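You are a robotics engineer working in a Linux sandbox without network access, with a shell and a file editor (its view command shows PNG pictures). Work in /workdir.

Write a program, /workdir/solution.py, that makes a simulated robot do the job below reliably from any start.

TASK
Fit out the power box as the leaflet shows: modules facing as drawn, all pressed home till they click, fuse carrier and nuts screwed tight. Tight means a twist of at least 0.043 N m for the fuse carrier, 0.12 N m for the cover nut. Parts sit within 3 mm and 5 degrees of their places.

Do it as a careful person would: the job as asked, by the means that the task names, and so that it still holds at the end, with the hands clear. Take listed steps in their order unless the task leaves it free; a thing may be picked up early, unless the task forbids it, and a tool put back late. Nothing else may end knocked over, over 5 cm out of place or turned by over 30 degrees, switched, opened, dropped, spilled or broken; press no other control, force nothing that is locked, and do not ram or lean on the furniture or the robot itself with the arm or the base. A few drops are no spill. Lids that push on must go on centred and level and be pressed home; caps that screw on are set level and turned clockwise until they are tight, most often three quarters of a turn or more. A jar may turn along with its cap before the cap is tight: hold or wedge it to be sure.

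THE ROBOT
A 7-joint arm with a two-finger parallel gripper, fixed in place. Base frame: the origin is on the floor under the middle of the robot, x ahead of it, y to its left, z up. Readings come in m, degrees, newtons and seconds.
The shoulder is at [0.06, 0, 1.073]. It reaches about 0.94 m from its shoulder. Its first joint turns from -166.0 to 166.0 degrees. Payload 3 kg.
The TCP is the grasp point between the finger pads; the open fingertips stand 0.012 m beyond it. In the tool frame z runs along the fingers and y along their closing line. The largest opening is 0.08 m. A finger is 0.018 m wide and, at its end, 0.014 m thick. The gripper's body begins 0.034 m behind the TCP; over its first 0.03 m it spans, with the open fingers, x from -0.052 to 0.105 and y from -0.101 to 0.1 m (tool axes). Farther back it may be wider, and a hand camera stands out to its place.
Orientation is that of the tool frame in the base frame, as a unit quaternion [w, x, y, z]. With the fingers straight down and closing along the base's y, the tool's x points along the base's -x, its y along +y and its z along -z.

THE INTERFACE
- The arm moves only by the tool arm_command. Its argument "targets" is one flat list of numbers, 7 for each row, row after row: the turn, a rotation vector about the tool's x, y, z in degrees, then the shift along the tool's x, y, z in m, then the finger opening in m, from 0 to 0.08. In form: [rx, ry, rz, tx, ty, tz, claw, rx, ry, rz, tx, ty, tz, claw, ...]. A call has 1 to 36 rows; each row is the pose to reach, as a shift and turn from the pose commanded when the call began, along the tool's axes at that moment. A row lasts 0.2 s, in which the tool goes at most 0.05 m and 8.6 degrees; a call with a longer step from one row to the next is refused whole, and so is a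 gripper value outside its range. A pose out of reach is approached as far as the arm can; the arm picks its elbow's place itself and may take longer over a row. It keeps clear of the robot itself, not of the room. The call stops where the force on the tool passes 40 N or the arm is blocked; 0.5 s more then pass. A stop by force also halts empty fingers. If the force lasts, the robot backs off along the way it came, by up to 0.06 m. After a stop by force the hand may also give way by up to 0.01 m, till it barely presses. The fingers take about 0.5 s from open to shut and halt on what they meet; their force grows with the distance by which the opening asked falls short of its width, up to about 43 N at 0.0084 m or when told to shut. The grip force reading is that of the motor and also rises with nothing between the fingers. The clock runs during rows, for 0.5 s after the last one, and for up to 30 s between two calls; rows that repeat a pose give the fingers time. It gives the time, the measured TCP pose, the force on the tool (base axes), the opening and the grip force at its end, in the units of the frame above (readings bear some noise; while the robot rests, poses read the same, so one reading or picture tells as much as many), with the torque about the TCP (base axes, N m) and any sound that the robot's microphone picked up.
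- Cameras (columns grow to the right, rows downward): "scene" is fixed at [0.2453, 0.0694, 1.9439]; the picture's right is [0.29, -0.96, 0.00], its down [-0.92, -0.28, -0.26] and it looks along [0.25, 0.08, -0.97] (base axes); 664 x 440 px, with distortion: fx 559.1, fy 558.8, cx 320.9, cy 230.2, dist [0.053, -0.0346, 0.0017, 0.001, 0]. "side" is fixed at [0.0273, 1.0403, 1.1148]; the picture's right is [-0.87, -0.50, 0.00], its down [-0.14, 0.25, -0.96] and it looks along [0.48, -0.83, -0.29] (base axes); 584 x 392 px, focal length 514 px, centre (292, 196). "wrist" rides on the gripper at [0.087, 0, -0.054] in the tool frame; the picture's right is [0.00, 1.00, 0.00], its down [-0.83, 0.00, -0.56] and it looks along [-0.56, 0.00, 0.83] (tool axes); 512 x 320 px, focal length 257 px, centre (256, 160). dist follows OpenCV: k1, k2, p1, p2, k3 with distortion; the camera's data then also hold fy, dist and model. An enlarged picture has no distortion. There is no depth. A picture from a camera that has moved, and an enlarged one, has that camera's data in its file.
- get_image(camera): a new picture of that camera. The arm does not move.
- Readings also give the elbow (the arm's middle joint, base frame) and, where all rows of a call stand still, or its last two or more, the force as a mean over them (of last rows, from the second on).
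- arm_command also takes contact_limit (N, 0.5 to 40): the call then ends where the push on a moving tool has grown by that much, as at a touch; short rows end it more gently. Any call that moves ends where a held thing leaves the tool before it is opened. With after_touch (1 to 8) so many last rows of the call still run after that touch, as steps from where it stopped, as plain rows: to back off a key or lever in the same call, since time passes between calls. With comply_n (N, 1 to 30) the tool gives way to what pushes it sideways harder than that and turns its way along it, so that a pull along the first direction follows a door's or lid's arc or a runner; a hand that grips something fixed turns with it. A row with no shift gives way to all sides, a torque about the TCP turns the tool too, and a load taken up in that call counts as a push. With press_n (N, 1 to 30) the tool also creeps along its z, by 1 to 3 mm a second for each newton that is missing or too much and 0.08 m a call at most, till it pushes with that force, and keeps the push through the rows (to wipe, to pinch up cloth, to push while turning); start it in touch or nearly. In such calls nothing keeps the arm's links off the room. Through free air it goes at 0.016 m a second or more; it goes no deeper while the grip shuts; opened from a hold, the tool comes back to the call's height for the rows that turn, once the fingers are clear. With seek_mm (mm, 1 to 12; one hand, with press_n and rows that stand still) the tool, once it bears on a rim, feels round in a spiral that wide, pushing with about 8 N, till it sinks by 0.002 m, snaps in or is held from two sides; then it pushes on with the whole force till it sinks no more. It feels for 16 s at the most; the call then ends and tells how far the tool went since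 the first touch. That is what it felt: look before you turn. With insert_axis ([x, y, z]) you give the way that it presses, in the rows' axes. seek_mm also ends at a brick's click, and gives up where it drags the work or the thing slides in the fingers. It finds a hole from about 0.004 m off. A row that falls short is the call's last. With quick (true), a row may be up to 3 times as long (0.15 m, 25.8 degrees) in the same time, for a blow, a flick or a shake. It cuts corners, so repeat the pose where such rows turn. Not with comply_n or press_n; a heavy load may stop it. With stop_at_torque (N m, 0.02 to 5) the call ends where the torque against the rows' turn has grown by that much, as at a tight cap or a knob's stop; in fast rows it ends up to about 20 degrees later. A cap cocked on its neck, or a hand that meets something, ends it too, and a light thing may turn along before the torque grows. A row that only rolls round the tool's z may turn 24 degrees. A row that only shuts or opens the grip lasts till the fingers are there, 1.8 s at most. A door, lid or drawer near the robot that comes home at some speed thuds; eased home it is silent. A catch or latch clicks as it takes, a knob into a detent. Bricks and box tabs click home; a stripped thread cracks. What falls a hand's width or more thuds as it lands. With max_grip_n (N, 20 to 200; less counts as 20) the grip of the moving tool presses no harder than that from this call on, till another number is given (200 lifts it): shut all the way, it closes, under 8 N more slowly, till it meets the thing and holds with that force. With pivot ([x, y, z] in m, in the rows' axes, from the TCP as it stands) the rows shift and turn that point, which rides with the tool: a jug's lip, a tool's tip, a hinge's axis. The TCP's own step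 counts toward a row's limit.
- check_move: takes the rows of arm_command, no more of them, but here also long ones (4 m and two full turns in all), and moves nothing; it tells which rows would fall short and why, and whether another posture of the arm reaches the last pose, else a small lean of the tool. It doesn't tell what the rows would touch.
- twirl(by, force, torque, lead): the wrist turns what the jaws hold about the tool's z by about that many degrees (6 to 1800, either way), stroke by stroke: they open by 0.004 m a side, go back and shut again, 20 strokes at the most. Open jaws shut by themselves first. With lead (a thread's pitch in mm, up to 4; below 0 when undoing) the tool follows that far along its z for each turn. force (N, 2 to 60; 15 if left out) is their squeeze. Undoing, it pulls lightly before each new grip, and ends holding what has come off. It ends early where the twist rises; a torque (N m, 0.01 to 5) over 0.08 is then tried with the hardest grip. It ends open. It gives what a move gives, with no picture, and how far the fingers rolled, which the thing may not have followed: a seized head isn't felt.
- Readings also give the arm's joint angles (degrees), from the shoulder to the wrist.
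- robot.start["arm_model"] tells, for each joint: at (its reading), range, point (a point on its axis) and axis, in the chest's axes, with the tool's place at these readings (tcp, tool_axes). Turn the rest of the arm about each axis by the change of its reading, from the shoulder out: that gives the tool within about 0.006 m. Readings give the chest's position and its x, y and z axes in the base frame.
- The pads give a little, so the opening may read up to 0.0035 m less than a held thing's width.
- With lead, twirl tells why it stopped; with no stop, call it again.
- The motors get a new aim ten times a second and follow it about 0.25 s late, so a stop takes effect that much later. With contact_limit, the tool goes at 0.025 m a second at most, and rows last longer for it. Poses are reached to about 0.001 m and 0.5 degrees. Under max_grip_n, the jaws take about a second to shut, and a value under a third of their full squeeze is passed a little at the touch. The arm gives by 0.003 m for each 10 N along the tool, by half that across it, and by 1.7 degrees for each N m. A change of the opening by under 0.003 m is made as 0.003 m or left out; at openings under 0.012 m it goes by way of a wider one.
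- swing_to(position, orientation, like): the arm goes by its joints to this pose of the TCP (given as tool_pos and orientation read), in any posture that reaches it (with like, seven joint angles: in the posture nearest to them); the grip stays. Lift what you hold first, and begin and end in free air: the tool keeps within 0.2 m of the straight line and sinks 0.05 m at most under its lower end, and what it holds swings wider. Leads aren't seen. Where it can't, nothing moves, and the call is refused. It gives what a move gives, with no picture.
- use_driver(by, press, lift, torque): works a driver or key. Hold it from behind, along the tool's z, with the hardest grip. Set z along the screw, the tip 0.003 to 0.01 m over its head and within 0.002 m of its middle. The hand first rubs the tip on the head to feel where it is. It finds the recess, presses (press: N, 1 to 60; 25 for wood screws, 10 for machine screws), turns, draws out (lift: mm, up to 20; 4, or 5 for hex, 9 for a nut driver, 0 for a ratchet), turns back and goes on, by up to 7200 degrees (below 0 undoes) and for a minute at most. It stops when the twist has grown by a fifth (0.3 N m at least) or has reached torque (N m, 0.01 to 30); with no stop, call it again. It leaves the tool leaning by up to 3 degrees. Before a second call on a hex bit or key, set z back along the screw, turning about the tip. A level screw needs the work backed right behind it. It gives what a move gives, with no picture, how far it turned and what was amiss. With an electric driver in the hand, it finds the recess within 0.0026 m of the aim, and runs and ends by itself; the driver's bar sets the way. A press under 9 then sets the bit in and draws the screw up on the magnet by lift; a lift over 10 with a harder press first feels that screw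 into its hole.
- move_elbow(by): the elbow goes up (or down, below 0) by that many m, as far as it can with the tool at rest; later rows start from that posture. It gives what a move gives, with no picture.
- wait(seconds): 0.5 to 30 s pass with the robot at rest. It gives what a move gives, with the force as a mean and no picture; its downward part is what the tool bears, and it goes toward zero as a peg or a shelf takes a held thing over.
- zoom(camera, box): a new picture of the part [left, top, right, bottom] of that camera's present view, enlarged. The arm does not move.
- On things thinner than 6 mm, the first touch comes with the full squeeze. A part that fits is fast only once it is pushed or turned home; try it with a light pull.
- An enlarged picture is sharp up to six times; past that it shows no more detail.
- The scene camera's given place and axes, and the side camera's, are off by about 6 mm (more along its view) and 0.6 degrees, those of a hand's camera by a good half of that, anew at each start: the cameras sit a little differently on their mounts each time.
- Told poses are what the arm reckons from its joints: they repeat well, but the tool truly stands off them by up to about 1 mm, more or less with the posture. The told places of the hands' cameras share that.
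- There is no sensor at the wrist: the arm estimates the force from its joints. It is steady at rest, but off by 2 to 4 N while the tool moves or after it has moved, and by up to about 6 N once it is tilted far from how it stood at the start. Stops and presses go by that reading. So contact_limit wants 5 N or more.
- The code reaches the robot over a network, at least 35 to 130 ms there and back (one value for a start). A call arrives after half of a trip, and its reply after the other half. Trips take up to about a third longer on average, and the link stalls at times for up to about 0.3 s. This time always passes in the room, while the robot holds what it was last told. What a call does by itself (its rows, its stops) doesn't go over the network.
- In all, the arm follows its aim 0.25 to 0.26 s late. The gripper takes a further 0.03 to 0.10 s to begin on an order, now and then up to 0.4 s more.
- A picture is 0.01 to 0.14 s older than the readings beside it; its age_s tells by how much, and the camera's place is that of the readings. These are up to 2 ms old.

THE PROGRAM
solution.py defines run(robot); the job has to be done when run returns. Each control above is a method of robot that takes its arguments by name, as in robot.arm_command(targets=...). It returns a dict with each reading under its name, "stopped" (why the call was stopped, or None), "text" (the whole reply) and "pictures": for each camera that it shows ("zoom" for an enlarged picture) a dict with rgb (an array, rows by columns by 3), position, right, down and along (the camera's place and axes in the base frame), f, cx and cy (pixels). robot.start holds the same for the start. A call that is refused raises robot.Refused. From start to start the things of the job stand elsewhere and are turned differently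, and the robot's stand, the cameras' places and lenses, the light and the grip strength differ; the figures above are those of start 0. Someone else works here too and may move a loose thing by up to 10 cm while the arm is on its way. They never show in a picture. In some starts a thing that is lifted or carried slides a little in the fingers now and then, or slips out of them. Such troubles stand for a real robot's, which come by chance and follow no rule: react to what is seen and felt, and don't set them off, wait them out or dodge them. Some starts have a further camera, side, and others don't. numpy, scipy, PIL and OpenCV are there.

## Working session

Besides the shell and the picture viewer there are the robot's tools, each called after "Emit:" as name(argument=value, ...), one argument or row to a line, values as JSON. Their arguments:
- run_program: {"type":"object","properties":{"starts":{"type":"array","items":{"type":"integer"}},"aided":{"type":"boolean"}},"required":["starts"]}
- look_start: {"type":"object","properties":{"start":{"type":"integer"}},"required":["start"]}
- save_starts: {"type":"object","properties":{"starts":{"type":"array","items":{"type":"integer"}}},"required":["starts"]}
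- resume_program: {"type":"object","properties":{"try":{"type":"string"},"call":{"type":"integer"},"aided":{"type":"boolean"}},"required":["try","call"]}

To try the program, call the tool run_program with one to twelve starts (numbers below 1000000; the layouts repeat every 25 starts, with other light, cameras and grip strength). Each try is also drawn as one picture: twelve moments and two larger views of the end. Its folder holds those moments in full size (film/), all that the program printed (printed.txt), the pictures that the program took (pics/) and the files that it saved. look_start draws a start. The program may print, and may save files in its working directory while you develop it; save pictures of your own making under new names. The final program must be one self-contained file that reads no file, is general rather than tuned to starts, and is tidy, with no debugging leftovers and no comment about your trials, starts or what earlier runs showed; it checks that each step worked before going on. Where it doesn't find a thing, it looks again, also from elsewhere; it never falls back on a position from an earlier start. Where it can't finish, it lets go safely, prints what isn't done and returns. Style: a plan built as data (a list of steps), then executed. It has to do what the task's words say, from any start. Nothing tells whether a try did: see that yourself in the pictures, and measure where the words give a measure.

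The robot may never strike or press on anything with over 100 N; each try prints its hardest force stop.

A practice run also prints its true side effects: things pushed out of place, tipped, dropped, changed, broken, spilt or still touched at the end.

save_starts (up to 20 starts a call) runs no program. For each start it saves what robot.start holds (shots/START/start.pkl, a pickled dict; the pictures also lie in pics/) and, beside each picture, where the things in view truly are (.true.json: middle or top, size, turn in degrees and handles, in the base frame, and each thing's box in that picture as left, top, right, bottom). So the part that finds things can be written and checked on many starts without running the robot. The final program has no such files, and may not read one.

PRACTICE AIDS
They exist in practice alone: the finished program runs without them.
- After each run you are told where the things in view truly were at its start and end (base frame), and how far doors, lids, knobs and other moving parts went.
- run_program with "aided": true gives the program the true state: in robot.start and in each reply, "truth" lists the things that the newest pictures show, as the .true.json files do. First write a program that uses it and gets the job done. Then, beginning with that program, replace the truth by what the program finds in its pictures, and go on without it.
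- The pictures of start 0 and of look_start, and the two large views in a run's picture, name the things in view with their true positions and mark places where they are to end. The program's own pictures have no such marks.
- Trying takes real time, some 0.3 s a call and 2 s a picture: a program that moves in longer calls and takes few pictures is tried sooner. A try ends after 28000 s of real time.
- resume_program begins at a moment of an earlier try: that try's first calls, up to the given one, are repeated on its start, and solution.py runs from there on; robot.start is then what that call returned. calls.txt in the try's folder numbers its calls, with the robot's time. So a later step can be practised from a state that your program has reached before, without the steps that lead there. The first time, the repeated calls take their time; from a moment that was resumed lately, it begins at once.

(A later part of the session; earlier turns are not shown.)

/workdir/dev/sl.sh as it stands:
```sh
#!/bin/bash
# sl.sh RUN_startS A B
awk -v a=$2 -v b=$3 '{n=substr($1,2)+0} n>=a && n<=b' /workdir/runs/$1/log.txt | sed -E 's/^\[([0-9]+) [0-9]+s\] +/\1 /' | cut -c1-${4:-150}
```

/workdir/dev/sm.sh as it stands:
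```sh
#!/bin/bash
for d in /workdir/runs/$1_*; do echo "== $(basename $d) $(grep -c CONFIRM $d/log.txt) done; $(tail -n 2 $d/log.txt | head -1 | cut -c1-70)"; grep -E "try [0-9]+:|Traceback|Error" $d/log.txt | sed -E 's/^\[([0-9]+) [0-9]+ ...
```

Emit:
run_program(
  starts=[80,81,82,83,84,85,86,87,88,89,90,91],
)

```text
start 80: the program ran to its end; ended at 1566 s after 719 calls; force stops 0; side effects: none; picture: runs/042_start80/film.png
truly, at the start (base frame, m): cover plate middle [0.359, -0.73, 0.753], turned 133.0 degrees; socket module middle [0.363, -0.298, 0.756], turned -74.0 degrees; switch module middle [0.7, -0.19, 0.75], turned -108.0 degrees; socket module middle [0.515, -0.16, 0.756], turned 51.0 degrees; switch module middle [0.618, -0.466, 0.75], turned 175.0 degrees; dimmer module middle [0.928, -0.128, 0.76], turned -53.0 degrees; fuse module middle [0.718, -0.385, 0.751], turned -45.0 degrees; blank module middle [0.46, -0.245, 0.75], turned 176.0 degrees; main switch module middle [0.698, 0.034, 0.75], turned -49.0 degrees; lamp module middle [0.609, -0.162, 0.751], turned -163.0 degrees; charger module middle [0.618, -0.043, 0.75], turned 60.0 degrees; charger module middle [0.766, -0.266, 0.75], turned -147.0 degrees; data module middle [0.682, -0.097, 0.75], turned -137.0 degrees; data module middle [0.821, -0.112, 0.75], turned 126.0 degrees; dimmer knob middle [0.258, -0.411, 0.776], turned 140.0 degrees; lamp lens middle [0.229, -0.445, 0.774], turned 140.0 degrees
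truly, at the end (base frame, m): cover plate middle [0.526, -0.384, 0.798], turned -135.0 degrees; socket module middle [0.602, -0.363, 0.781], turned -135.0 degrees; switch module middle [0.578, -0.387, 0.783], turned -135.0 degrees; socket module middle [0.553, -0.412, 0.781], turned -135.0 degrees; switch module middle [0.529, -0.436, 0.783], turned -135.0 degrees; dimmer module middle [0.504, -0.46, 0.786], turned -135.0 degrees; fuse module middle [0.555, -0.299, 0.781], turned 45.0 degrees; blank module middle [0.539, -0.316, 0.781], turned -135.0 degrees; main switch module middle [0.522, -0.332, 0.783], turned -135.0 degrees; lamp module middle [0.506, -0.349, 0.784], turned 45.0 degrees; charger module middle [0.49, -0.365, 0.781], turned 45.0 degrees; charger module middle [0.474, -0.381, 0.781], turned -135.0 degrees; data module middle [0.458, -0.397, 0.781], turned -135.0 degrees; data module middle [0.441, -0.414, 0.781], turned -135.0 degrees; dimmer knob middle [0.504, -0.46, 0.805], turned 141.0 degrees; lamp lens middle [0.506, -0.349, 0.804], turned -175.0 degrees

start 81: the program ran to its end; ended at 1491 s after 718 calls; force stops 0; side effects: none; picture: runs/042_start81/film.png
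truly, at the start (base frame, m): cover plate middle [0.671, 0.255, 0.753], turned -80.0 degrees; socket module middle [0.077, 0.554, 0.756], turned -47.0 degrees; switch module middle [0.162, 0.507, 0.75], turned -122.0 degrees; socket module middle [0.261, 0.791, 0.756], turned -43.0 degrees; switch module middle [0.159, 0.686, 0.75], turned 53.0 degrees; dimmer module middle [0.321, 0.583, 0.76], turned -84.0 degrees; fuse module middle [0.096, 0.434, 0.751], turned 2.0 degrees; blank module middle [0.265, 0.631, 0.75], turned -70.0 degrees; main switch module middle [0.334, 0.269, 0.75], turned -38.0 degrees; lamp module middle [0.227, 0.461, 0.751], turned 148.0 degrees; charger module middle [-0.041, 0.619, 0.75], turned -35.0 degrees; charger module middle [0.245, 0.553, 0.75], turned 92.0 degrees; data module middle [0.126, 0.606, 0.75], turned 17.0 degrees; data module middle [0.084, 0.771, 0.75], turned -24.0 degrees; dimmer knob middle [0.471, 0.178, 0.776], turned -141.0 degrees; lamp lens middle [0.499, 0.143, 0.774], turned -141.0 degrees
truly, at the end (base frame, m): cover plate middle [0.42, 0.419, 0.798], turned -45.0 degrees; socket module middle [0.398, 0.496, 0.781], turned -45.0 degrees; switch module middle [0.423, 0.472, 0.783], turned -45.0 degrees; socket module middle [0.447, 0.447, 0.781], turned -45.0 degrees; switch module middle [0.471, 0.423, 0.783], turned -45.0 degrees; dimmer module middle [0.496, 0.398, 0.786], turned -45.0 degrees; fuse module middle [0.335, 0.449, 0.781], turned -45.0 degrees; blank module middle [0.352, 0.433, 0.781], turned 135.0 degrees; main switch module middle [0.368, 0.417, 0.783], turned -45.0 degrees; lamp module middle [0.384, 0.4, 0.784], turned -45.0 degrees; charger module middle [0.417, 0.368, 0.781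], turned -45.0 degrees; charger module middle [0.4, 0.384, 0.781], turned 135.0 degrees; data module middle [0.433, 0.351, 0.781], turned -45.0 degrees; data module middle [0.449, 0.335, 0.781], turned -45.0 degrees; dimmer knob middle [0.496, 0.398, 0.805], turned -143.0 degrees; lamp lens middle [0.384, 0.4, 0.804], turned -97.0 degrees

start 82: the program ran to its end; ended at 1549 s after 691 calls; force stops 0; side effects: none; picture: runs/042_start82/film.png
truly, at the start (base frame, m): cover plate middle [0.156, -0.63, 0.753], turned 34.0 degrees; socket module middle [0.406, -0.086, 0.756], turned 55.0 degrees; switch module middle [0.544, -0.435, 0.75], turned 49.0 degrees; socket module middle [0.526, -0.114, 0.756], turned -38.0 degrees; switch module middle [0.351, -0.152, 0.75], turned 67.0 degrees; dimmer module middle [0.748, -0.009, 0.76], turned 138.0 degrees; fuse module middle [0.673, -0.112, 0.751], turned 47.0 degrees; blank module middle [0.253, -0.352, 0.75], turned -167.0 degrees; main switch module middle [0.617, -0.036, 0.75], turned -130.0 degrees; lamp module middle [0.563, 0.01, 0.751], turned -91.0 degrees; charger module middle [0.574, -0.167, 0.75], turned -41.0 degrees; charger module middle [0.465, -0.003, 0.75], turned 119.0 degrees; data module middle [0.651, 0.033, 0.75], turned 5.0 degrees; data module middle [0.632, -0.208, 0.75], turned 125.0 degrees; dimmer knob middle [0.105, -0.443, 0.776], turned 119.0 degrees; lamp lens middle [0.066, -0.465, 0.774], turned 119.0 degrees
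truly, at the end (base frame, m): cover plate middle [0.384, -0.385, 0.798], turned 45.0 degrees; socket module middle [0.46, -0.363, 0.781], turned -135.0 degrees; switch module middle [0.388, -0.436, 0.783], turned -135.0 degrees; socket module middle [0.412, -0.412, 0.781], turned -135.0 degrees; switch module middle [0.436, -0.387, 0.783], turned -135.0 degrees; dimmer module middle [0.363, -0.46, 0.786], turned -135.0 degrees; fuse module middle [0.413, -0.299, 0.781], turned 45.0 degrees; blank module middle [0.397, -0.316, 0.781], turned 45.0 degrees; main switch module middle [0.381, -0.332, 0.783], turned -135.0 degrees; lamp module middle [0.365, -0.349, 0.784], turned 45.0 degrees; charger module middle [0.332, -0.381, 0.781], turned 45.0 degrees; charger module middle [0.349, -0.365, 0.781], turned 45.0 degrees; data module middle [0.316, -0.397, 0.781], turned -135.0 degrees; data module middle [0.3, -0.414, 0.781], turned -135.0 degrees; dimmer knob middle [0.363, -0.46, 0.805], turned 108.0 degrees; lamp lens middle [0.365, -0.348, 0.804], turned -91.0 degrees

start 83: the program ran to its end; ended at 1603 s after 752 calls; force stops 0; side effects: none; picture: runs/042_start83/film.png
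truly, at the start (base frame, m): cover plate middle [0.708, 0.259, 0.753], turned 110.0 degrees; socket module middle [0.224, 0.479, 0.756], turned 9.0 degrees; switch module middle [0.528, 0.559, 0.75], turned 23.0 degrees; socket module middle [0.129, 0.752, 0.756], turned 64.0 degrees; switch module middle [0.328, 0.364, 0.75], turned -166.0 degrees; dimmer module middle [0.028, 0.612, 0.76], turned -126.0 degrees; fuse module middle [0.088, 0.658, 0.751], turned -125.0 degrees; blank module middle [0.239, 0.76, 0.75], turned 158.0 degrees; main switch module middle [0.231, 0.669, 0.75], turned -59.0 degrees; lamp module middle [0.163, 0.432, 0.751], turned -80.0 degrees; charger module middle [0.004, 0.737, 0.75], turned 134.0 degrees; charger module middle [0.42, 0.694, 0.75], turned 7.0 degrees; data module middle [0.35, 0.736, 0.75], turned 144.0 degrees; data module middle [0.166, 0.559, 0.75], turned 33.0 degrees; dimmer knob middle [0.452, 0.234, 0.776], turned -142.0 degrees; lamp lens middle [0.479, 0.199, 0.774], turned -142.0 degrees
truly, at the end (base frame, m): cover plate middle [0.384, 0.526, 0.798], turned 135.0 degrees; socket module middle [0.363, 0.602, 0.781], turned -45.0 degrees; switch module middle [0.436, 0.529, 0.783], turned -45.0 degrees; socket module middle [0.412, 0.553, 0.781], turned -45.0 degrees; switch module middle [0.387, 0.578, 0.783], turned -45.0 degrees; dimmer module middle [0.46, 0.504, 0.786], turned -45.0 degrees; fuse module middle [0.299, 0.555, 0.781], turned 135.0 degrees; blank module middle [0.316, 0.539, 0.781], turned -45.0 degrees; main switch module middle [0.332, 0.523, 0.783], turned -45.0 degrees; lamp module middle [0.349, 0.506, 0.784], turned -45.0 degrees; charger module middle [0.365, 0.49, 0.781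], turned 135.0 degrees; charger module middle [0.381, 0.474, 0.781], turned 135.0 degrees; data module middle [0.414, 0.441, 0.781], turned -45.0 degrees; data module middle [0.397, 0.458, 0.781], turned -45.0 degrees; dimmer knob middle [0.46, 0.504, 0.805], turned -110.0 degrees; lamp lens middle [0.349, 0.506, 0.804], turned -67.0 degrees

start 84: the program ran to its end; ended at 1550 s after 740 calls; force stops 0; side effects: none; picture: runs/042_start84/film.png
truly, at the start (base frame, m): cover plate middle [0.706, 0.244, 0.753], turned -39.0 degrees; socket module middle [0.211, 0.785, 0.756], turned -64.0 degrees; switch module middle [0.317, 0.439, 0.75], turned 115.0 degrees; socket module middle [0.085, 0.512, 0.756], turned -107.0 degrees; switch module middle [0.314, 0.301, 0.75], turned 41.0 degrees; dimmer module middle [0.26, 0.844, 0.76], turned -164.0 degrees; fuse module middle [0.3, 0.508, 0.751], turned -74.0 degrees; blank module middle [0.307, 0.603, 0.75], turned 157.0 degrees; main switch module middle [0.422, 0.654, 0.75], turned -14.0 degrees; lamp module middle [0.2, 0.513, 0.751], turned 161.0 degrees; charger module middle [0.16, 0.674, 0.75], turned -64.0 degrees; charger module middle [0.012, 0.726, 0.75], turned 149.0 degrees; data module middle [0.301, 0.704, 0.75], turned 36.0 degrees; data module middle [0.606, 0.51, 0.75], turned 72.0 degrees; dimmer knob middle [0.553, 0.193, 0.776], turned -135.0 degrees; lamp lens middle [0.584, 0.161, 0.774], turned -135.0 degrees
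truly, at the end (base frame, m): cover plate middle [0.455, 0.455, 0.798], turned -45.0 degrees; socket module middle [0.482, 0.482, 0.781], turned -45.0 degrees; switch module middle [0.507, 0.458, 0.783], turned -45.0 degrees; socket module middle [0.433, 0.531, 0.781], turned -45.0 degrees; switch module middle [0.458, 0.507, 0.783], turned -45.0 degrees; dimmer module middle [0.531, 0.434, 0.786], turned -45.0 degrees; fuse module middle [0.37, 0.484, 0.781], turned -45.0 degrees; blank module middle [0.387, 0.468, 0.781], turned 135.0 degrees; main switch module middle [0.403, 0.452, 0.783], turned -45.0 degrees; lamp module middle [0.419, 0.436, 0.784], turned -45.0 degrees; charger module middle [0.436, 0.419, 0.781], turned 135.0 degrees; charger module middle [0.452, 0.403, 0.781], turned 135.0 degrees; data module middle [0.468, 0.387, 0.781], turned -45.0 degrees; data module middle [0.484, 0.371, 0.781], turned -45.0 degrees; dimmer knob middle [0.531, 0.434, 0.805], turned -167.0 degrees; lamp lens middle [0.419, 0.436, 0.804], turned -15.0 degrees

start 85: the program ran to its end; ended at 1588 s after 745 calls; force stops 0; side effects: none; picture: runs/042_start85/film.png
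truly, at the start (base frame, m): cover plate middle [0.679, 0.137, 0.753], turned -49.0 degrees; socket module middle [0.275, 0.564, 0.756], turned 35.0 degrees; switch module middle [0.077, 0.747, 0.75], turned -109.0 degrees; socket module middle [0.286, 0.829, 0.756], turned -39.0 degrees; switch module middle [0.161, 0.415, 0.75], turned -116.0 degrees; dimmer module middle [0.241, 0.639, 0.76], turned 89.0 degrees; fuse module middle [0.124, 0.518, 0.751], turned -57.0 degrees; blank module middle [0.069, 0.479, 0.75], turned 79.0 degrees; main switch module middle [0.283, 0.292, 0.75], turned -36.0 degrees; lamp module middle [0.164, 0.314, 0.751], turned 156.0 degrees; charger module middle [0.045, 0.619, 0.75], turned -37.0 degrees; charger module middle [-0.006, 0.675, 0.75], turned 21.0 degrees; data module middle [0.467, 0.468, 0.75], turned -20.0 degrees; data module middle [0.231, 0.374, 0.75], turned -99.0 degrees; dimmer knob middle [0.326, 0.216, 0.776], turned -133.0 degrees; lamp lens middle [0.359, 0.185, 0.774], turned -133.0 degrees
truly, at the end (base frame, m): cover plate middle [0.384, 0.385, 0.798], turned -45.0 degrees; socket module middle [0.363, 0.46, 0.781], turned -45.0 degrees; switch module middle [0.436, 0.388, 0.783], turned -45.0 degrees; socket module middle [0.411, 0.412, 0.781], turned -45.0 degrees; switch module middle [0.388, 0.436, 0.783], turned -45.0 degrees; dimmer module middle [0.46, 0.363, 0.786], turned -45.0 degrees; fuse module middle [0.299, 0.413, 0.781], turned 135.0 degrees; blank module middle [0.316, 0.397, 0.781], turned 135.0 degrees; main switch module middle [0.332, 0.381, 0.783], turned -45.0 degrees; lamp module middle [0.348, 0.365, 0.784], turned 135.0 degrees; charger module middle [0.365, 0.349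, 0.781], turned 135.0 degrees; charger module middle [0.381, 0.332, 0.781], turned -45.0 degrees; data module middle [0.414, 0.3, 0.781], turned -45.0 degrees; data module middle [0.397, 0.316, 0.781], turned -45.0 degrees; dimmer knob middle [0.46, 0.363, 0.805], turned 166.0 degrees; lamp lens middle [0.348, 0.364, 0.804], turned -13.0 degrees

start 86: the program ran to its end; ended at 1578 s after 723 calls; force stops 0; side effects: none; picture: runs/042_start86/film.png
truly, at the start (base frame, m): cover plate middle [0.569, -0.292, 0.753], turned 83.0 degrees; socket module middle [0.322, 0.2, 0.756], turned 34.0 degrees; switch module middle [0.619, 0.198, 0.75], turned -56.0 degrees; socket module middle [0.498, 0.313, 0.756], turned 108.0 degrees; switch module middle [0.435, 0.42, 0.75], turned -152.0 degrees; dimmer module middle [0.507, 0.539, 0.76], turned -145.0 degrees; fuse module middle [0.325, 0.071, 0.751], turned 86.0 degrees; blank module middle [0.545, 0.228, 0.75], turned 46.0 degrees; main switch module middle [0.369, 0.489, 0.75], turned -72.0 degrees; lamp module middle [0.619, -0.032, 0.751], turned 134.0 degrees; charger module middle [0.396, 0.284, 0.75], turned -16.0 degrees; charger module middle [0.441, 0.202, 0.75], turned 145.0 degrees; data module middle [0.604, 0.115, 0.75], turned 119.0 degrees; data module middle [0.307, -0.053, 0.75], turned 104.0 degrees; dimmer knob middle [0.336, -0.235, 0.776], turned -172.0 degrees; lamp lens middle [0.343, -0.279, 0.774], turned -172.0 degrees
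truly, at the end (base frame, m): cover plate middle [0.494, 0.0, 0.798], turned 90.0 degrees; socket module middle [0.532, 0.069, 0.781], turned -90.0 degrees; switch module middle [0.533, -0.034, 0.783], turned -90.0 degrees; socket module middle [0.532, 0.0, 0.781], turned -90.0 degrees; switch module middle [0.533, 0.035, 0.783], turned -90.0 degrees; dimmer module middle [0.532, -0.069, 0.786], turned -90.0 degrees; fuse module middle [0.454, 0.081, 0.781], turned 90.0 degrees; blank module middle [0.455, 0.058, 0.781], turned 90.0 degrees; main switch module middle [0.455, 0.034, 0.783], turned -90.0 degrees; lamp module middle [0.455, 0.011, 0.784], turned -90.0 degrees; charger module middle [0.455, -0.035, 0.781], turned 90.0 degrees; charger module middle [0.455, -0.012, 0.781], turned 90.0 degrees; data module middle [0.455, -0.08, 0.781], turned -90.0 degrees; data module middle [0.455, -0.057, 0.781], turned -90.0 degrees; dimmer knob middle [0.532, -0.069, 0.805], turned -171.0 degrees; lamp lens middle [0.455, 0.011, 0.804], turned -53.0 degrees

start 87: the program ran to its end; ended at 1456 s after 688 calls; force stops 0; side effects: none; picture: runs/042_start87/film.png
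truly, at the start (base frame, m): cover plate middle [0.687, -0.392, 0.753], turned 176.0 degrees; socket module middle [0.466, 0.372, 0.756], turned 90.0 degrees; switch module middle [0.386, -0.038, 0.75], turned -18.0 degrees; socket module middle [0.465, 0.158, 0.756], turned 17.0 degrees; switch module middle [0.387, 0.41, 0.75], turned 26.0 degrees; dimmer module middle [0.543, 0.26, 0.76], turned -8.0 degrees; fuse module middle [0.396, 0.262, 0.751], turned -119.0 degrees; blank module middle [0.626, 0.202, 0.75], turned 137.0 degrees; main switch module middle [0.641, 0.422, 0.75], turned -97.0 degrees; lamp module middle [0.745, 0.228, 0.751], turned -134.0 degrees; charger module middle [0.504, 0.499, 0.75], turned 13.0 degrees; charger module middle [0.698, 0.295, 0.75], turned -100.0 degrees; data module middle [0.571, 0.4, 0.75], turned -105.0 degrees; data module middle [0.442, 0.067, 0.75], turned -1.0 degrees; dimmer knob middle [0.443, -0.21, 0.776], turned 180.0 degrees; lamp lens middle [0.443, -0.255, 0.774], turned -180.0 degrees
truly, at the end (base frame, m): cover plate middle [0.593, 0.0, 0.798], turned -90.0 degrees; socket module middle [0.632, 0.0, 0.781], turned -90.0 degrees; switch module middle [0.633, 0.035, 0.783], turned -90.0 degrees; socket module middle [0.632, 0.069, 0.781], turned -90.0 degrees; switch module middle [0.633, -0.034, 0.783], turned -90.0 degrees; dimmer module middle [0.632, -0.069, 0.786], turned -90.0 degrees; fuse module middle [0.554, 0.081, 0.781], turned 90.0 degrees; blank module middle [0.555, 0.057, 0.781], turned 90.0 degrees; main switch module middle [0.555, 0.034, 0.783], turned -90.0 degrees; lamp module middle [0.555, 0.011, 0.784], turned 90.0 degrees; charger module middle [0.555, -0.012, 0.781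], turned 90.0 degrees; charger module middle [0.555, -0.034, 0.781], turned 90.0 degrees; data module middle [0.555, -0.08, 0.781], turned -90.0 degrees; data module middle [0.555, -0.057, 0.781], turned -90.0 degrees; dimmer knob middle [0.632, -0.069, 0.805], turned -180.0 degrees; lamp lens middle [0.554, 0.011, 0.804], turned -90.0 degrees

start 88: the program ran to its end; ended at 1484 s after 692 calls; force stops 0; side effects: none; picture: runs/042_start88/film.png
truly, at the start (base frame, m): cover plate middle [0.768, 0.27, 0.753], turned -58.0 degrees; socket module middle [0.387, 0.292, 0.756], turned -149.0 degrees; switch module middle [0.453, 0.608, 0.75], turned -66.0 degrees; socket module middle [0.3, 0.552, 0.756], turned -17.0 degrees; switch module middle [0.21, 0.533, 0.75], turned -124.0 degrees; dimmer module middle [0.3, 0.832, 0.76], turned -31.0 degrees; fuse module middle [0.147, 0.594, 0.751], turned 108.0 degrees; blank module middle [0.375, 0.659, 0.75], turned -36.0 degrees; main switch module middle [0.065, 0.769, 0.75], turned -54.0 degrees; lamp module middle [0.281, 0.766, 0.751], turned 47.0 degrees; charger module middle [0.244, 0.465, 0.75], turned -178.0 degrees; charger module middle [0.033, 0.59, 0.75], turned -159.0 degrees; data module middle [0.173, 0.77, 0.75], turned -126.0 degrees; data module middle [0.115, 0.491, 0.75], turned 165.0 degrees; dimmer knob middle [0.5, 0.178, 0.776], turned -144.0 degrees; lamp lens middle [0.526, 0.142, 0.774], turned -144.0 degrees
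truly, at the end (base frame, m): cover plate middle [0.455, 0.455, 0.798], turned -45.0 degrees; socket module middle [0.433, 0.531, 0.781], turned -45.0 degrees; switch module middle [0.507, 0.458, 0.783], turned -45.0 degrees; socket module middle [0.482, 0.482, 0.781], turned -45.0 degrees; switch module middle [0.458, 0.507, 0.783], turned -45.0 degrees; dimmer module middle [0.531, 0.434, 0.786], turned -45.0 degrees; fuse module middle [0.37, 0.484, 0.781], turned 135.0 degrees; blank module middle [0.387, 0.468, 0.781], turned -45.0 degrees; main switch module middle [0.403, 0.452, 0.783], turned -45.0 degrees; lamp module middle [0.419, 0.435, 0.785], turned 135.0 degrees; charger module middle [0.436, 0.419, 0.781], turned 135.0 degrees; charger module middle [0.452, 0.403, 0.781], turned 135.0 degrees; data module middle [0.484, 0.371, 0.781], turned -45.0 degrees; data module middle [0.468, 0.387, 0.781], turned -45.0 degrees; dimmer knob middle [0.531, 0.434, 0.805], turned -129.0 degrees; lamp lens middle [0.418, 0.435, 0.804], turned -99.0 degrees

start 89: the program ran to its end; ended at 1621 s after 742 calls; force stops 0; side effects: none; picture: runs/042_start89/film.png
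truly, at the start (base frame, m): cover plate middle [0.647, -0.201, 0.753], turned -163.0 degrees; socket module middle [0.422, 0.108, 0.756], turned -154.0 degrees; switch module middle [0.501, 0.366, 0.75], turned 92.0 degrees; socket module middle [0.61, 0.354, 0.756], turned -130.0 degrees; switch module middle [0.445, 0.194, 0.75], turned 136.0 degrees; dimmer module middle [0.656, 0.552, 0.76], turned 20.0 degrees; fuse module middle [0.687, 0.631, 0.751], turned 36.0 degrees; blank module middle [0.52, 0.435, 0.75], turned 131.0 degrees; main switch module middle [0.415, 0.54, 0.75], turned 65.0 degrees; lamp module middle [0.479, 0.608, 0.751], turned -160.0 degrees; charger module middle [0.439, 0.432, 0.75], turned 14.0 degrees; charger module middle [0.394, 0.263, 0.75], turned -165.0 degrees; data module middle [0.689, 0.322, 0.75], turned -110.0 degrees; data module middle [0.738, 0.427, 0.75], turned -79.0 degrees; dimmer knob middle [0.433, -0.067, 0.776], turned -180.0 degrees; lamp lens middle [0.433, -0.112, 0.774], turned -180.0 degrees
truly, at the end (base frame, m): cover plate middle [0.594, 0.15, 0.798], turned -90.0 degrees; socket module middle [0.632, 0.219, 0.781], turned -90.0 degrees; switch module middle [0.633, 0.115, 0.783], turned -90.0 degrees; socket module middle [0.632, 0.15, 0.781], turned -90.0 degrees; switch module middle [0.633, 0.184, 0.783], turned -90.0 degrees; dimmer module middle [0.632, 0.081, 0.786], turned -90.0 degrees; fuse module middle [0.554, 0.23, 0.781], turned 90.0 degrees; blank module middle [0.555, 0.207, 0.781], turned 90.0 degrees; main switch module middle [0.555, 0.184, 0.783], turned -90.0 degrees; lamp module middle [0.555, 0.161, 0.784], turned 90.0 degrees; charger module middle [0.555, 0.115, 0.781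], turned 90.0 degrees; charger module middle [0.555, 0.138, 0.781], turned 90.0 degrees; data module middle [0.555, 0.092, 0.781], turned -90.0 degrees; data module middle [0.555, 0.069, 0.781], turned -90.0 degrees; dimmer knob middle [0.632, 0.081, 0.805], turned 179.0 degrees; lamp lens middle [0.554, 0.161, 0.804], turned -150.0 degrees

start 90: the program ran to its end; ended at 1558 s after 762 calls; force stops 0; side effects: none; picture: runs/042_start90/film.png
truly, at the start (base frame, m): cover plate middle [0.569, -0.185, 0.753], turned -86.0 degrees; socket module middle [0.759, 0.349, 0.756], turned 27.0 degrees; switch module middle [0.491, 0.478, 0.75], turned 28.0 degrees; socket module middle [0.648, 0.623, 0.756], turned -54.0 degrees; switch module middle [0.344, 0.466, 0.75], turned -89.0 degrees; dimmer module middle [0.662, 0.398, 0.76], turned 15.0 degrees; fuse module middle [0.464, 0.349, 0.751], turned -101.0 degrees; blank module middle [0.61, 0.523, 0.75], turned -172.0 degrees; main switch module middle [0.471, 0.284, 0.75], turned -36.0 degrees; lamp module middle [0.544, 0.411, 0.751], turned -86.0 degrees; charger module middle [0.354, 0.353, 0.75], turned -29.0 degrees; charger module middle [0.65, 0.282, 0.75], turned 22.0 degrees; data module middle [0.419, 0.533, 0.75], turned 68.0 degrees; data module middle [0.378, 0.2, 0.75], turned -87.0 degrees; dimmer knob middle [0.339, -0.09, 0.776], turned 178.0 degrees; lamp lens middle [0.338, -0.135, 0.774], turned 178.0 degrees
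truly, at the end (base frame, m): cover plate middle [0.543, 0.1, 0.798], turned -90.0 degrees; socket module middle [0.582, 0.169, 0.781], turned -90.0 degrees; switch module middle [0.583, 0.066, 0.783], turned -90.0 degrees; socket module middle [0.582, 0.1, 0.781], turned -90.0 degrees; switch module middle [0.583, 0.135, 0.783], turned -90.0 degrees; dimmer module middle [0.582, 0.031, 0.786], turned -90.0 degrees; fuse module middle [0.504, 0.181, 0.781], turned 90.0 degrees; blank module middle [0.505, 0.157, 0.781], turned 90.0 degrees; main switch module middle [0.505, 0.134, 0.783], turned -90.0 degrees; lamp module middle [0.505, 0.112, 0.784], turned 90.0 degrees; charger module middle [0.505, 0.088, 0.781], turned -90.0 degrees; charger module middle [0.505, 0.065, 0.781], turned 90.0 degrees; data module middle [0.505, 0.02, 0.781], turned -90.0 degrees; data module middle [0.505, 0.043, 0.781], turned -90.0 degrees; dimmer knob middle [0.582, 0.031, 0.805], turned -109.0 degrees; lamp lens middle [0.505, 0.112, 0.804], turned -94.0 degrees

start 91: the program ran to its end; ended at 1566 s after 762 calls; force stops 0; side effects: none; picture: runs/042_start91/film.png
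truly, at the start (base frame, m): cover plate middle [0.589, -0.289, 0.753], turned 74.0 degrees; socket module middle [0.69, 0.468, 0.756], turned -172.0 degrees; switch module middle [0.464, 0.048, 0.75], turned 179.0 degrees; socket module middle [0.557, 0.458, 0.756], turned 105.0 degrees; switch module middle [0.483, 0.441, 0.75], turned 128.0 degrees; dimmer module middle [0.534, 0.292, 0.76], turned 73.0 degrees; fuse module middle [0.546, 0.634, 0.751], turned 62.0 degrees; blank module middle [0.455, 0.298, 0.75], turned 31.0 degrees; main switch module middle [0.383, 0.274, 0.75], turned 8.0 degrees; lamp module middle [0.612, 0.258, 0.751], turned 54.0 degrees; charger module middle [0.859, 0.383, 0.75], turned 163.0 degrees; charger module middle [0.389, 0.406, 0.75], turned 116.0 degrees; data module middle [0.439, 0.522, 0.75], turned 47.0 degrees; data module middle [0.664, 0.357, 0.75], turned 55.0 degrees; dimmer knob middle [0.4, -0.141, 0.776], turned -170.0 degrees; lamp lens middle [0.408, -0.185, 0.774], turned -170.0 degrees
truly, at the end (base frame, m): cover plate middle [0.594, 0.1, 0.798], turned 90.0 degrees; socket module middle [0.632, 0.1, 0.781], turned -90.0 degrees; switch module middle [0.633, 0.134, 0.783], turned -90.0 degrees; socket module middle [0.632, 0.169, 0.781], turned -90.0 degrees; switch module middle [0.633, 0.066, 0.783], turned -90.0 degrees; dimmer module middle [0.632, 0.031, 0.786], turned -90.0 degrees; fuse module middle [0.554, 0.18, 0.781], turned 90.0 degrees; blank module middle [0.555, 0.157, 0.781], turned 90.0 degrees; main switch module middle [0.555, 0.134, 0.783], turned -90.0 degrees; lamp module middle [0.555, 0.111, 0.784], turned -90.0 degrees; charger module middle [0.555, 0.065, 0.781], turned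 90.0 degrees; charger module middle [0.555, 0.088, 0.781], turned 90.0 degrees; data module middle [0.555, 0.042, 0.781], turned -90.0 degrees; data module middle [0.555, 0.019, 0.781], turned -90.0 degrees; dimmer knob middle [0.632, 0.031, 0.805], turned -170.0 degrees; lamp lens middle [0.555, 0.111, 0.804], turned -80.0 degrees
```

```bash
cd /workdir; dev/sm.sh 042; for d in runs/042_*; do echo $d $(grep -c "twirl" $d/log.txt) $(grep -c "snap" $d/log.txt) $(grep -c -i "crack\|pop\|thud" $d/log.txt); done; grep -h "twirl" runs/042_start80/log.txt | cut -c1-260
```

```text
== 042_start80 19 done; [719 1565s] The power box is fitted out.

== 042_start81 19 done; [718 1491s] The power box is fitted out.
69 switch, the jaws missed the switch
== 042_start82 19 done; [691 1549s] The power box is fitted out.
441 data, the jaws missed the data
== 042_start83 19 done; [752 1603s] The power box is fitted out.
50 socket, the jaws missed the socket
== 042_start84 19 done; [740 1550s] The power box is fitted out.
68 switch, the jaws missed the switch
== 042_start85 19 done; [745 1588s] The power box is fitted out.

== 042_start86 19 done; [720 1578s] The power box is fitted out.

== 042_start87 19 done; [688 1456s] The power box is fitted out.

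== 042_start88 19 done; [692 1484s] The power box is fitted out.

== 042_start89 19 done; [742 1621s] The power box is fitted out.
46 socket, the jaws missed the socket
== 042_start90 19 done; [762 1558s] The power box is fitted out.
357 lamp, the jaws missed the lamp
== 042_start91 19 done; [762 1566s] The power box is fitted out.
290 main switch, the jaws missed the main switch
runs/042_start80 11 15 0
runs/042_start81 11 15 0
runs/042_start82 11 15 0
runs/042_start83 11 15 0
runs/042_start84 11 15 0
runs/042_start85 11 15 0
runs/042_start86 11 15 0
runs/042_start87 11 15 0
runs/042_start88 11 15 0
runs/042_start89 11 15 0
runs/042_start90 11 15 0
runs/042_start91 11 15 0
[592 1013s]    twirl (360, 0.043, 2.0) sank 1.5 360.0 False
[594 1051s]    twirl (1080, 0.043, 0.5) sank 1.3 326.0 True
[595 1062s]    twirl (45, 0.0645, 0.5) sank 0.0 2.0 True
[684 1228s]    twirl (360, 0.12, 0.8) sank 1.1 360.0 False
[686 1289s]    twirl (1080, 0.12, 0.2) sank 2.8 1020.0 False
[688 1355s]    twirl (1080, 0.12, 0.2) sank 2.5 776.0 True
[689 1366s]    twirl (45, 0.18, 0.2) sank 0.1 1.0 True
[710 1412s]    twirl (360, 0.12, 0.8) sank 0.8 360.0 False
[712 1476s]    twirl (1080, 0.12, 0.2) sank 2.5 950.0 False
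[714 1549s]    twirl (1080, 0.12, 0.2) sank 2.3 866.0 True
[715 1560s]    twirl (45, 0.18, 0.2) sank 0.1 2.0 True
```

View /workdir/runs/042_start91/film.png

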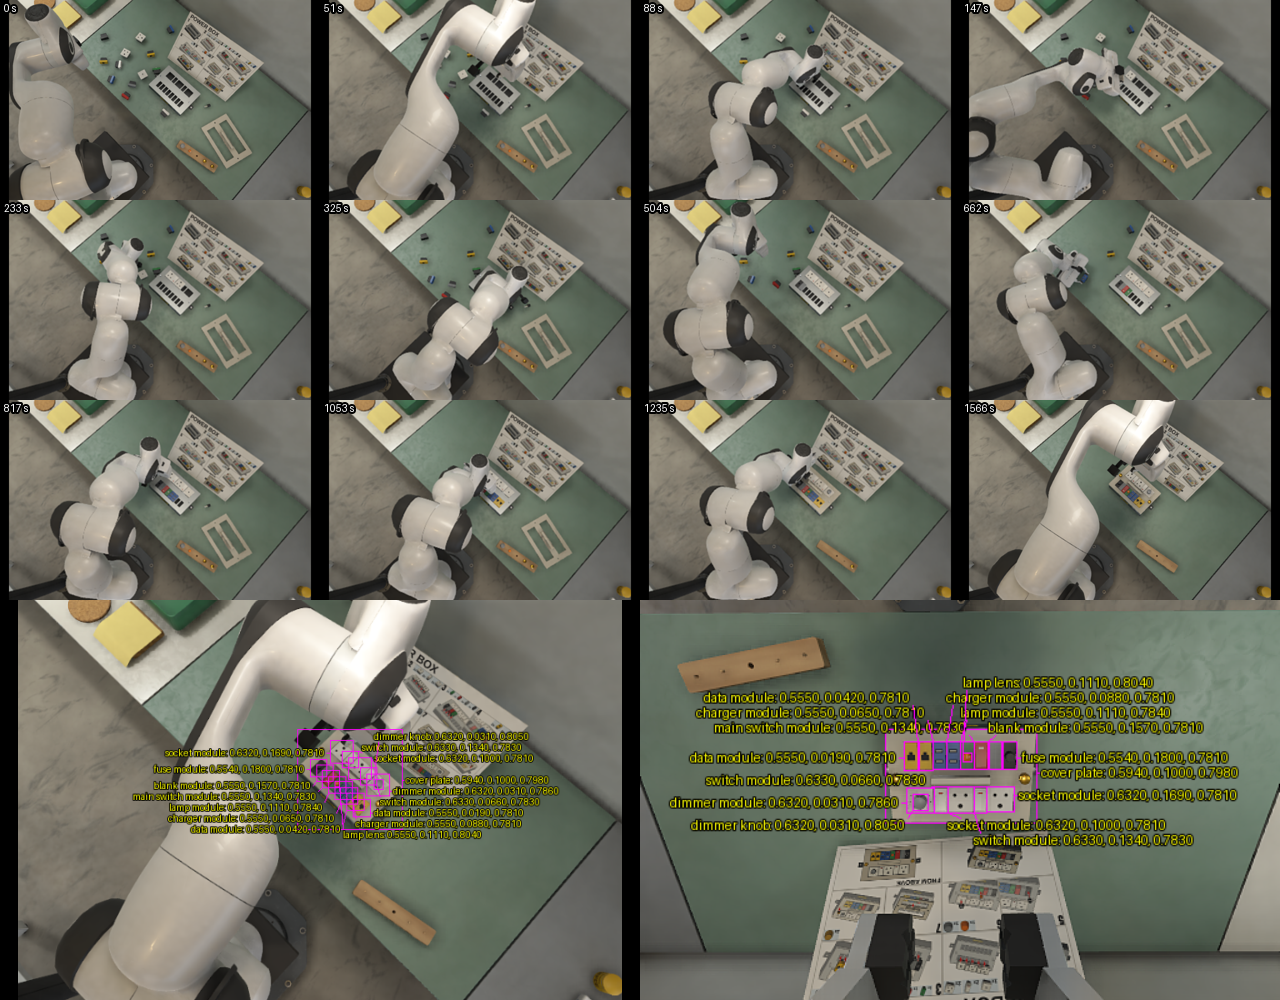

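```bash
cd /workdir; for p in 81:69 82:441 83:50 84:68 89:46 90:357 91:290; do s=${p%:*}; n=${p#*:}; echo "== $s"; k=$(grep "jaws missed" runs/042_start$s/log.txt | sed -E 's/.*missed the //'); dev/sl.sh 042_start$s $((n-6)) $((n+32)) | grep -v REJ | grep -E "saw $k|touch|WITHDRAW|try|picked" | head -9; done
```

```text
== 81
66 saw switch 2065 [-244.3, -117.4, -33.9, -76.2, -80.7, -0.2] 
68 touch short by -0.4 [-1.6  0.9  2. ]
69 switch, try 1: the jaws missed the switch
69 WITHDRAW None 0.0 [-245.7, -109.5, -27.8, 103.7, 24.7, -179.8]
89 saw switch 3868 [-289.6, -163.6, -33.8, -69.5, -80.9, -0.4] 
91 saw switch 3310 [-370.6, 1.5, -33.8, 97.6, -80.6, 0.3] 
== 82
438 saw data 7497 [-480.1, -108.4, -33.8, 139.9, -80.9, -0.3] 
440 touch short by 0.1 [-0.6 -0.3  2.1]
441 data, try 1: the jaws missed the data
441 WITHDRAW None 0.0 [-473.9, -113.5, -27.3, -40.3, 25.1, 179.9]
454 saw data 8723 [-396.2, -122.2, -33.9, 133.6, -81.2, -0.0] 
455 saw data 4699 [-299.2, 54.6, -33.8, -100.1, -80.9, -0.2] 
459 saw data 7765 [-396.0, -121.6, -33.9, 133.6, -81.0, -0.0] 
461 touch short by -0.0 [-1.4  1.1 -0.5]
463 picked data width 45.0 of 45.0 pitch -25 cost 0.8
== 83
47 saw socket 5503 [-79.4, -146.0, -25.2, 53.7, 0.0, 0.0] 
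49 touch short by -0.8 [-0.5 -0.9 -0.8]
50 socket, try 1: the jaws missed the socket
50 WITHDRAW None 0.0 [-79.9, -146.6, -12.5, 53.7, -0.2, -179.9]
59 saw socket 6022 [3.5, -168.2, -25.3, 55.5, -0.1, 0.3] 
73 saw socket 5304 [-341.2, -21.4, -24.8, 109.5, 0.1, 0.1] 
== 84
65 saw switch 2609 [9.4, -208.9, -34.4, 85.2, -80.5, 0.9] 
67 touch short by 0.6 [-0.7  1.8  1.9]
68 switch, try 1: the jaws missed the switch
68 WITHDRAW None 0.0 [9.1, -217.4, -27.5, -93.6, 24.8, 180.0]
79 saw switch 3651 [82.5, -175.1, -34.5, 102.2, -80.9, 0.8] 
81 saw switch 3182 [-82.7, -109.1, -34.1, 159.8, -80.8, 0.4] 
98 saw switch 2527 [81.7, -174.1, -34.5, 102.7, -80.5, 0.6] 
100 touch short by 0.8 [-0.8 -0.8  0. ]
== 89
43 saw socket 3040 [41.9, -170.2, -25.4, -63.9, 0.1, -0.0] 
45 touch short by -0.2 [ 0.  -0.4 -1.3]
46 socket, try 1: the jaws missed the socket
46 WITHDRAW None 0.0 [41.7, -169.9, -12.0, -63.6, -0.1, 180.0]
55 saw socket 5338 [132.5, -161.7, -25.4, -67.7, 0.1, -0.1] 
66 saw socket 5091 [-204.0, 15.7, -24.8, -39.8, 0.1, 0.1] 
76 saw socket 2664 [133.1, -159.9, -25.4, -67.6, -0.1, -0.1] 
78 touch short by 0.4 [1.8 1.4 0.8]
== 90
354 saw lamp 1366 [-311.8, 0.7, -34.0, -175.9, 81.0, 0.0] 
356 touch short by 0.2 [-0.1 -0.1  0.7]
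357 lamp, try 1: the jaws missed the lamp
357 WITHDRAW None 0.0 [-321.0, -0.3, -28.3, 4.3, -45.0, 179.6]
373 saw lamp 5688 [-288.8, 81.3, -34.0, 178.5, 80.9, 0.3] 
381 saw lamp 6033 [-288.3, 81.2, -34.0, 178.1, 80.7, -0.1] 
383 touch short by 0.2 [-1.   0.7  1.1]
385 picked lamp width 45.1 of 45.0 pitch -25 cost 1.7
== 91
287 saw main switch 8475 [-172.4, -212.3, -33.6, 97.2, -80.8, 0.6] 
289 touch short by -0.7 [ 1.2 -0.2 -0.1]
290 main switch, try 1: the jaws missed the main switch
290 WITHDRAW None 0.0 [-170.6, -220.0, -27.6, -81.8, 25.1, -180.0]
309 saw main switch 6983 [-180.6, -121.4, -33.8, 90.7, -80.9, 0.2] 
322 saw main switch 8661 [-179.4, -120.8, -33.8, 90.4, -80.9, 0.3] 
```

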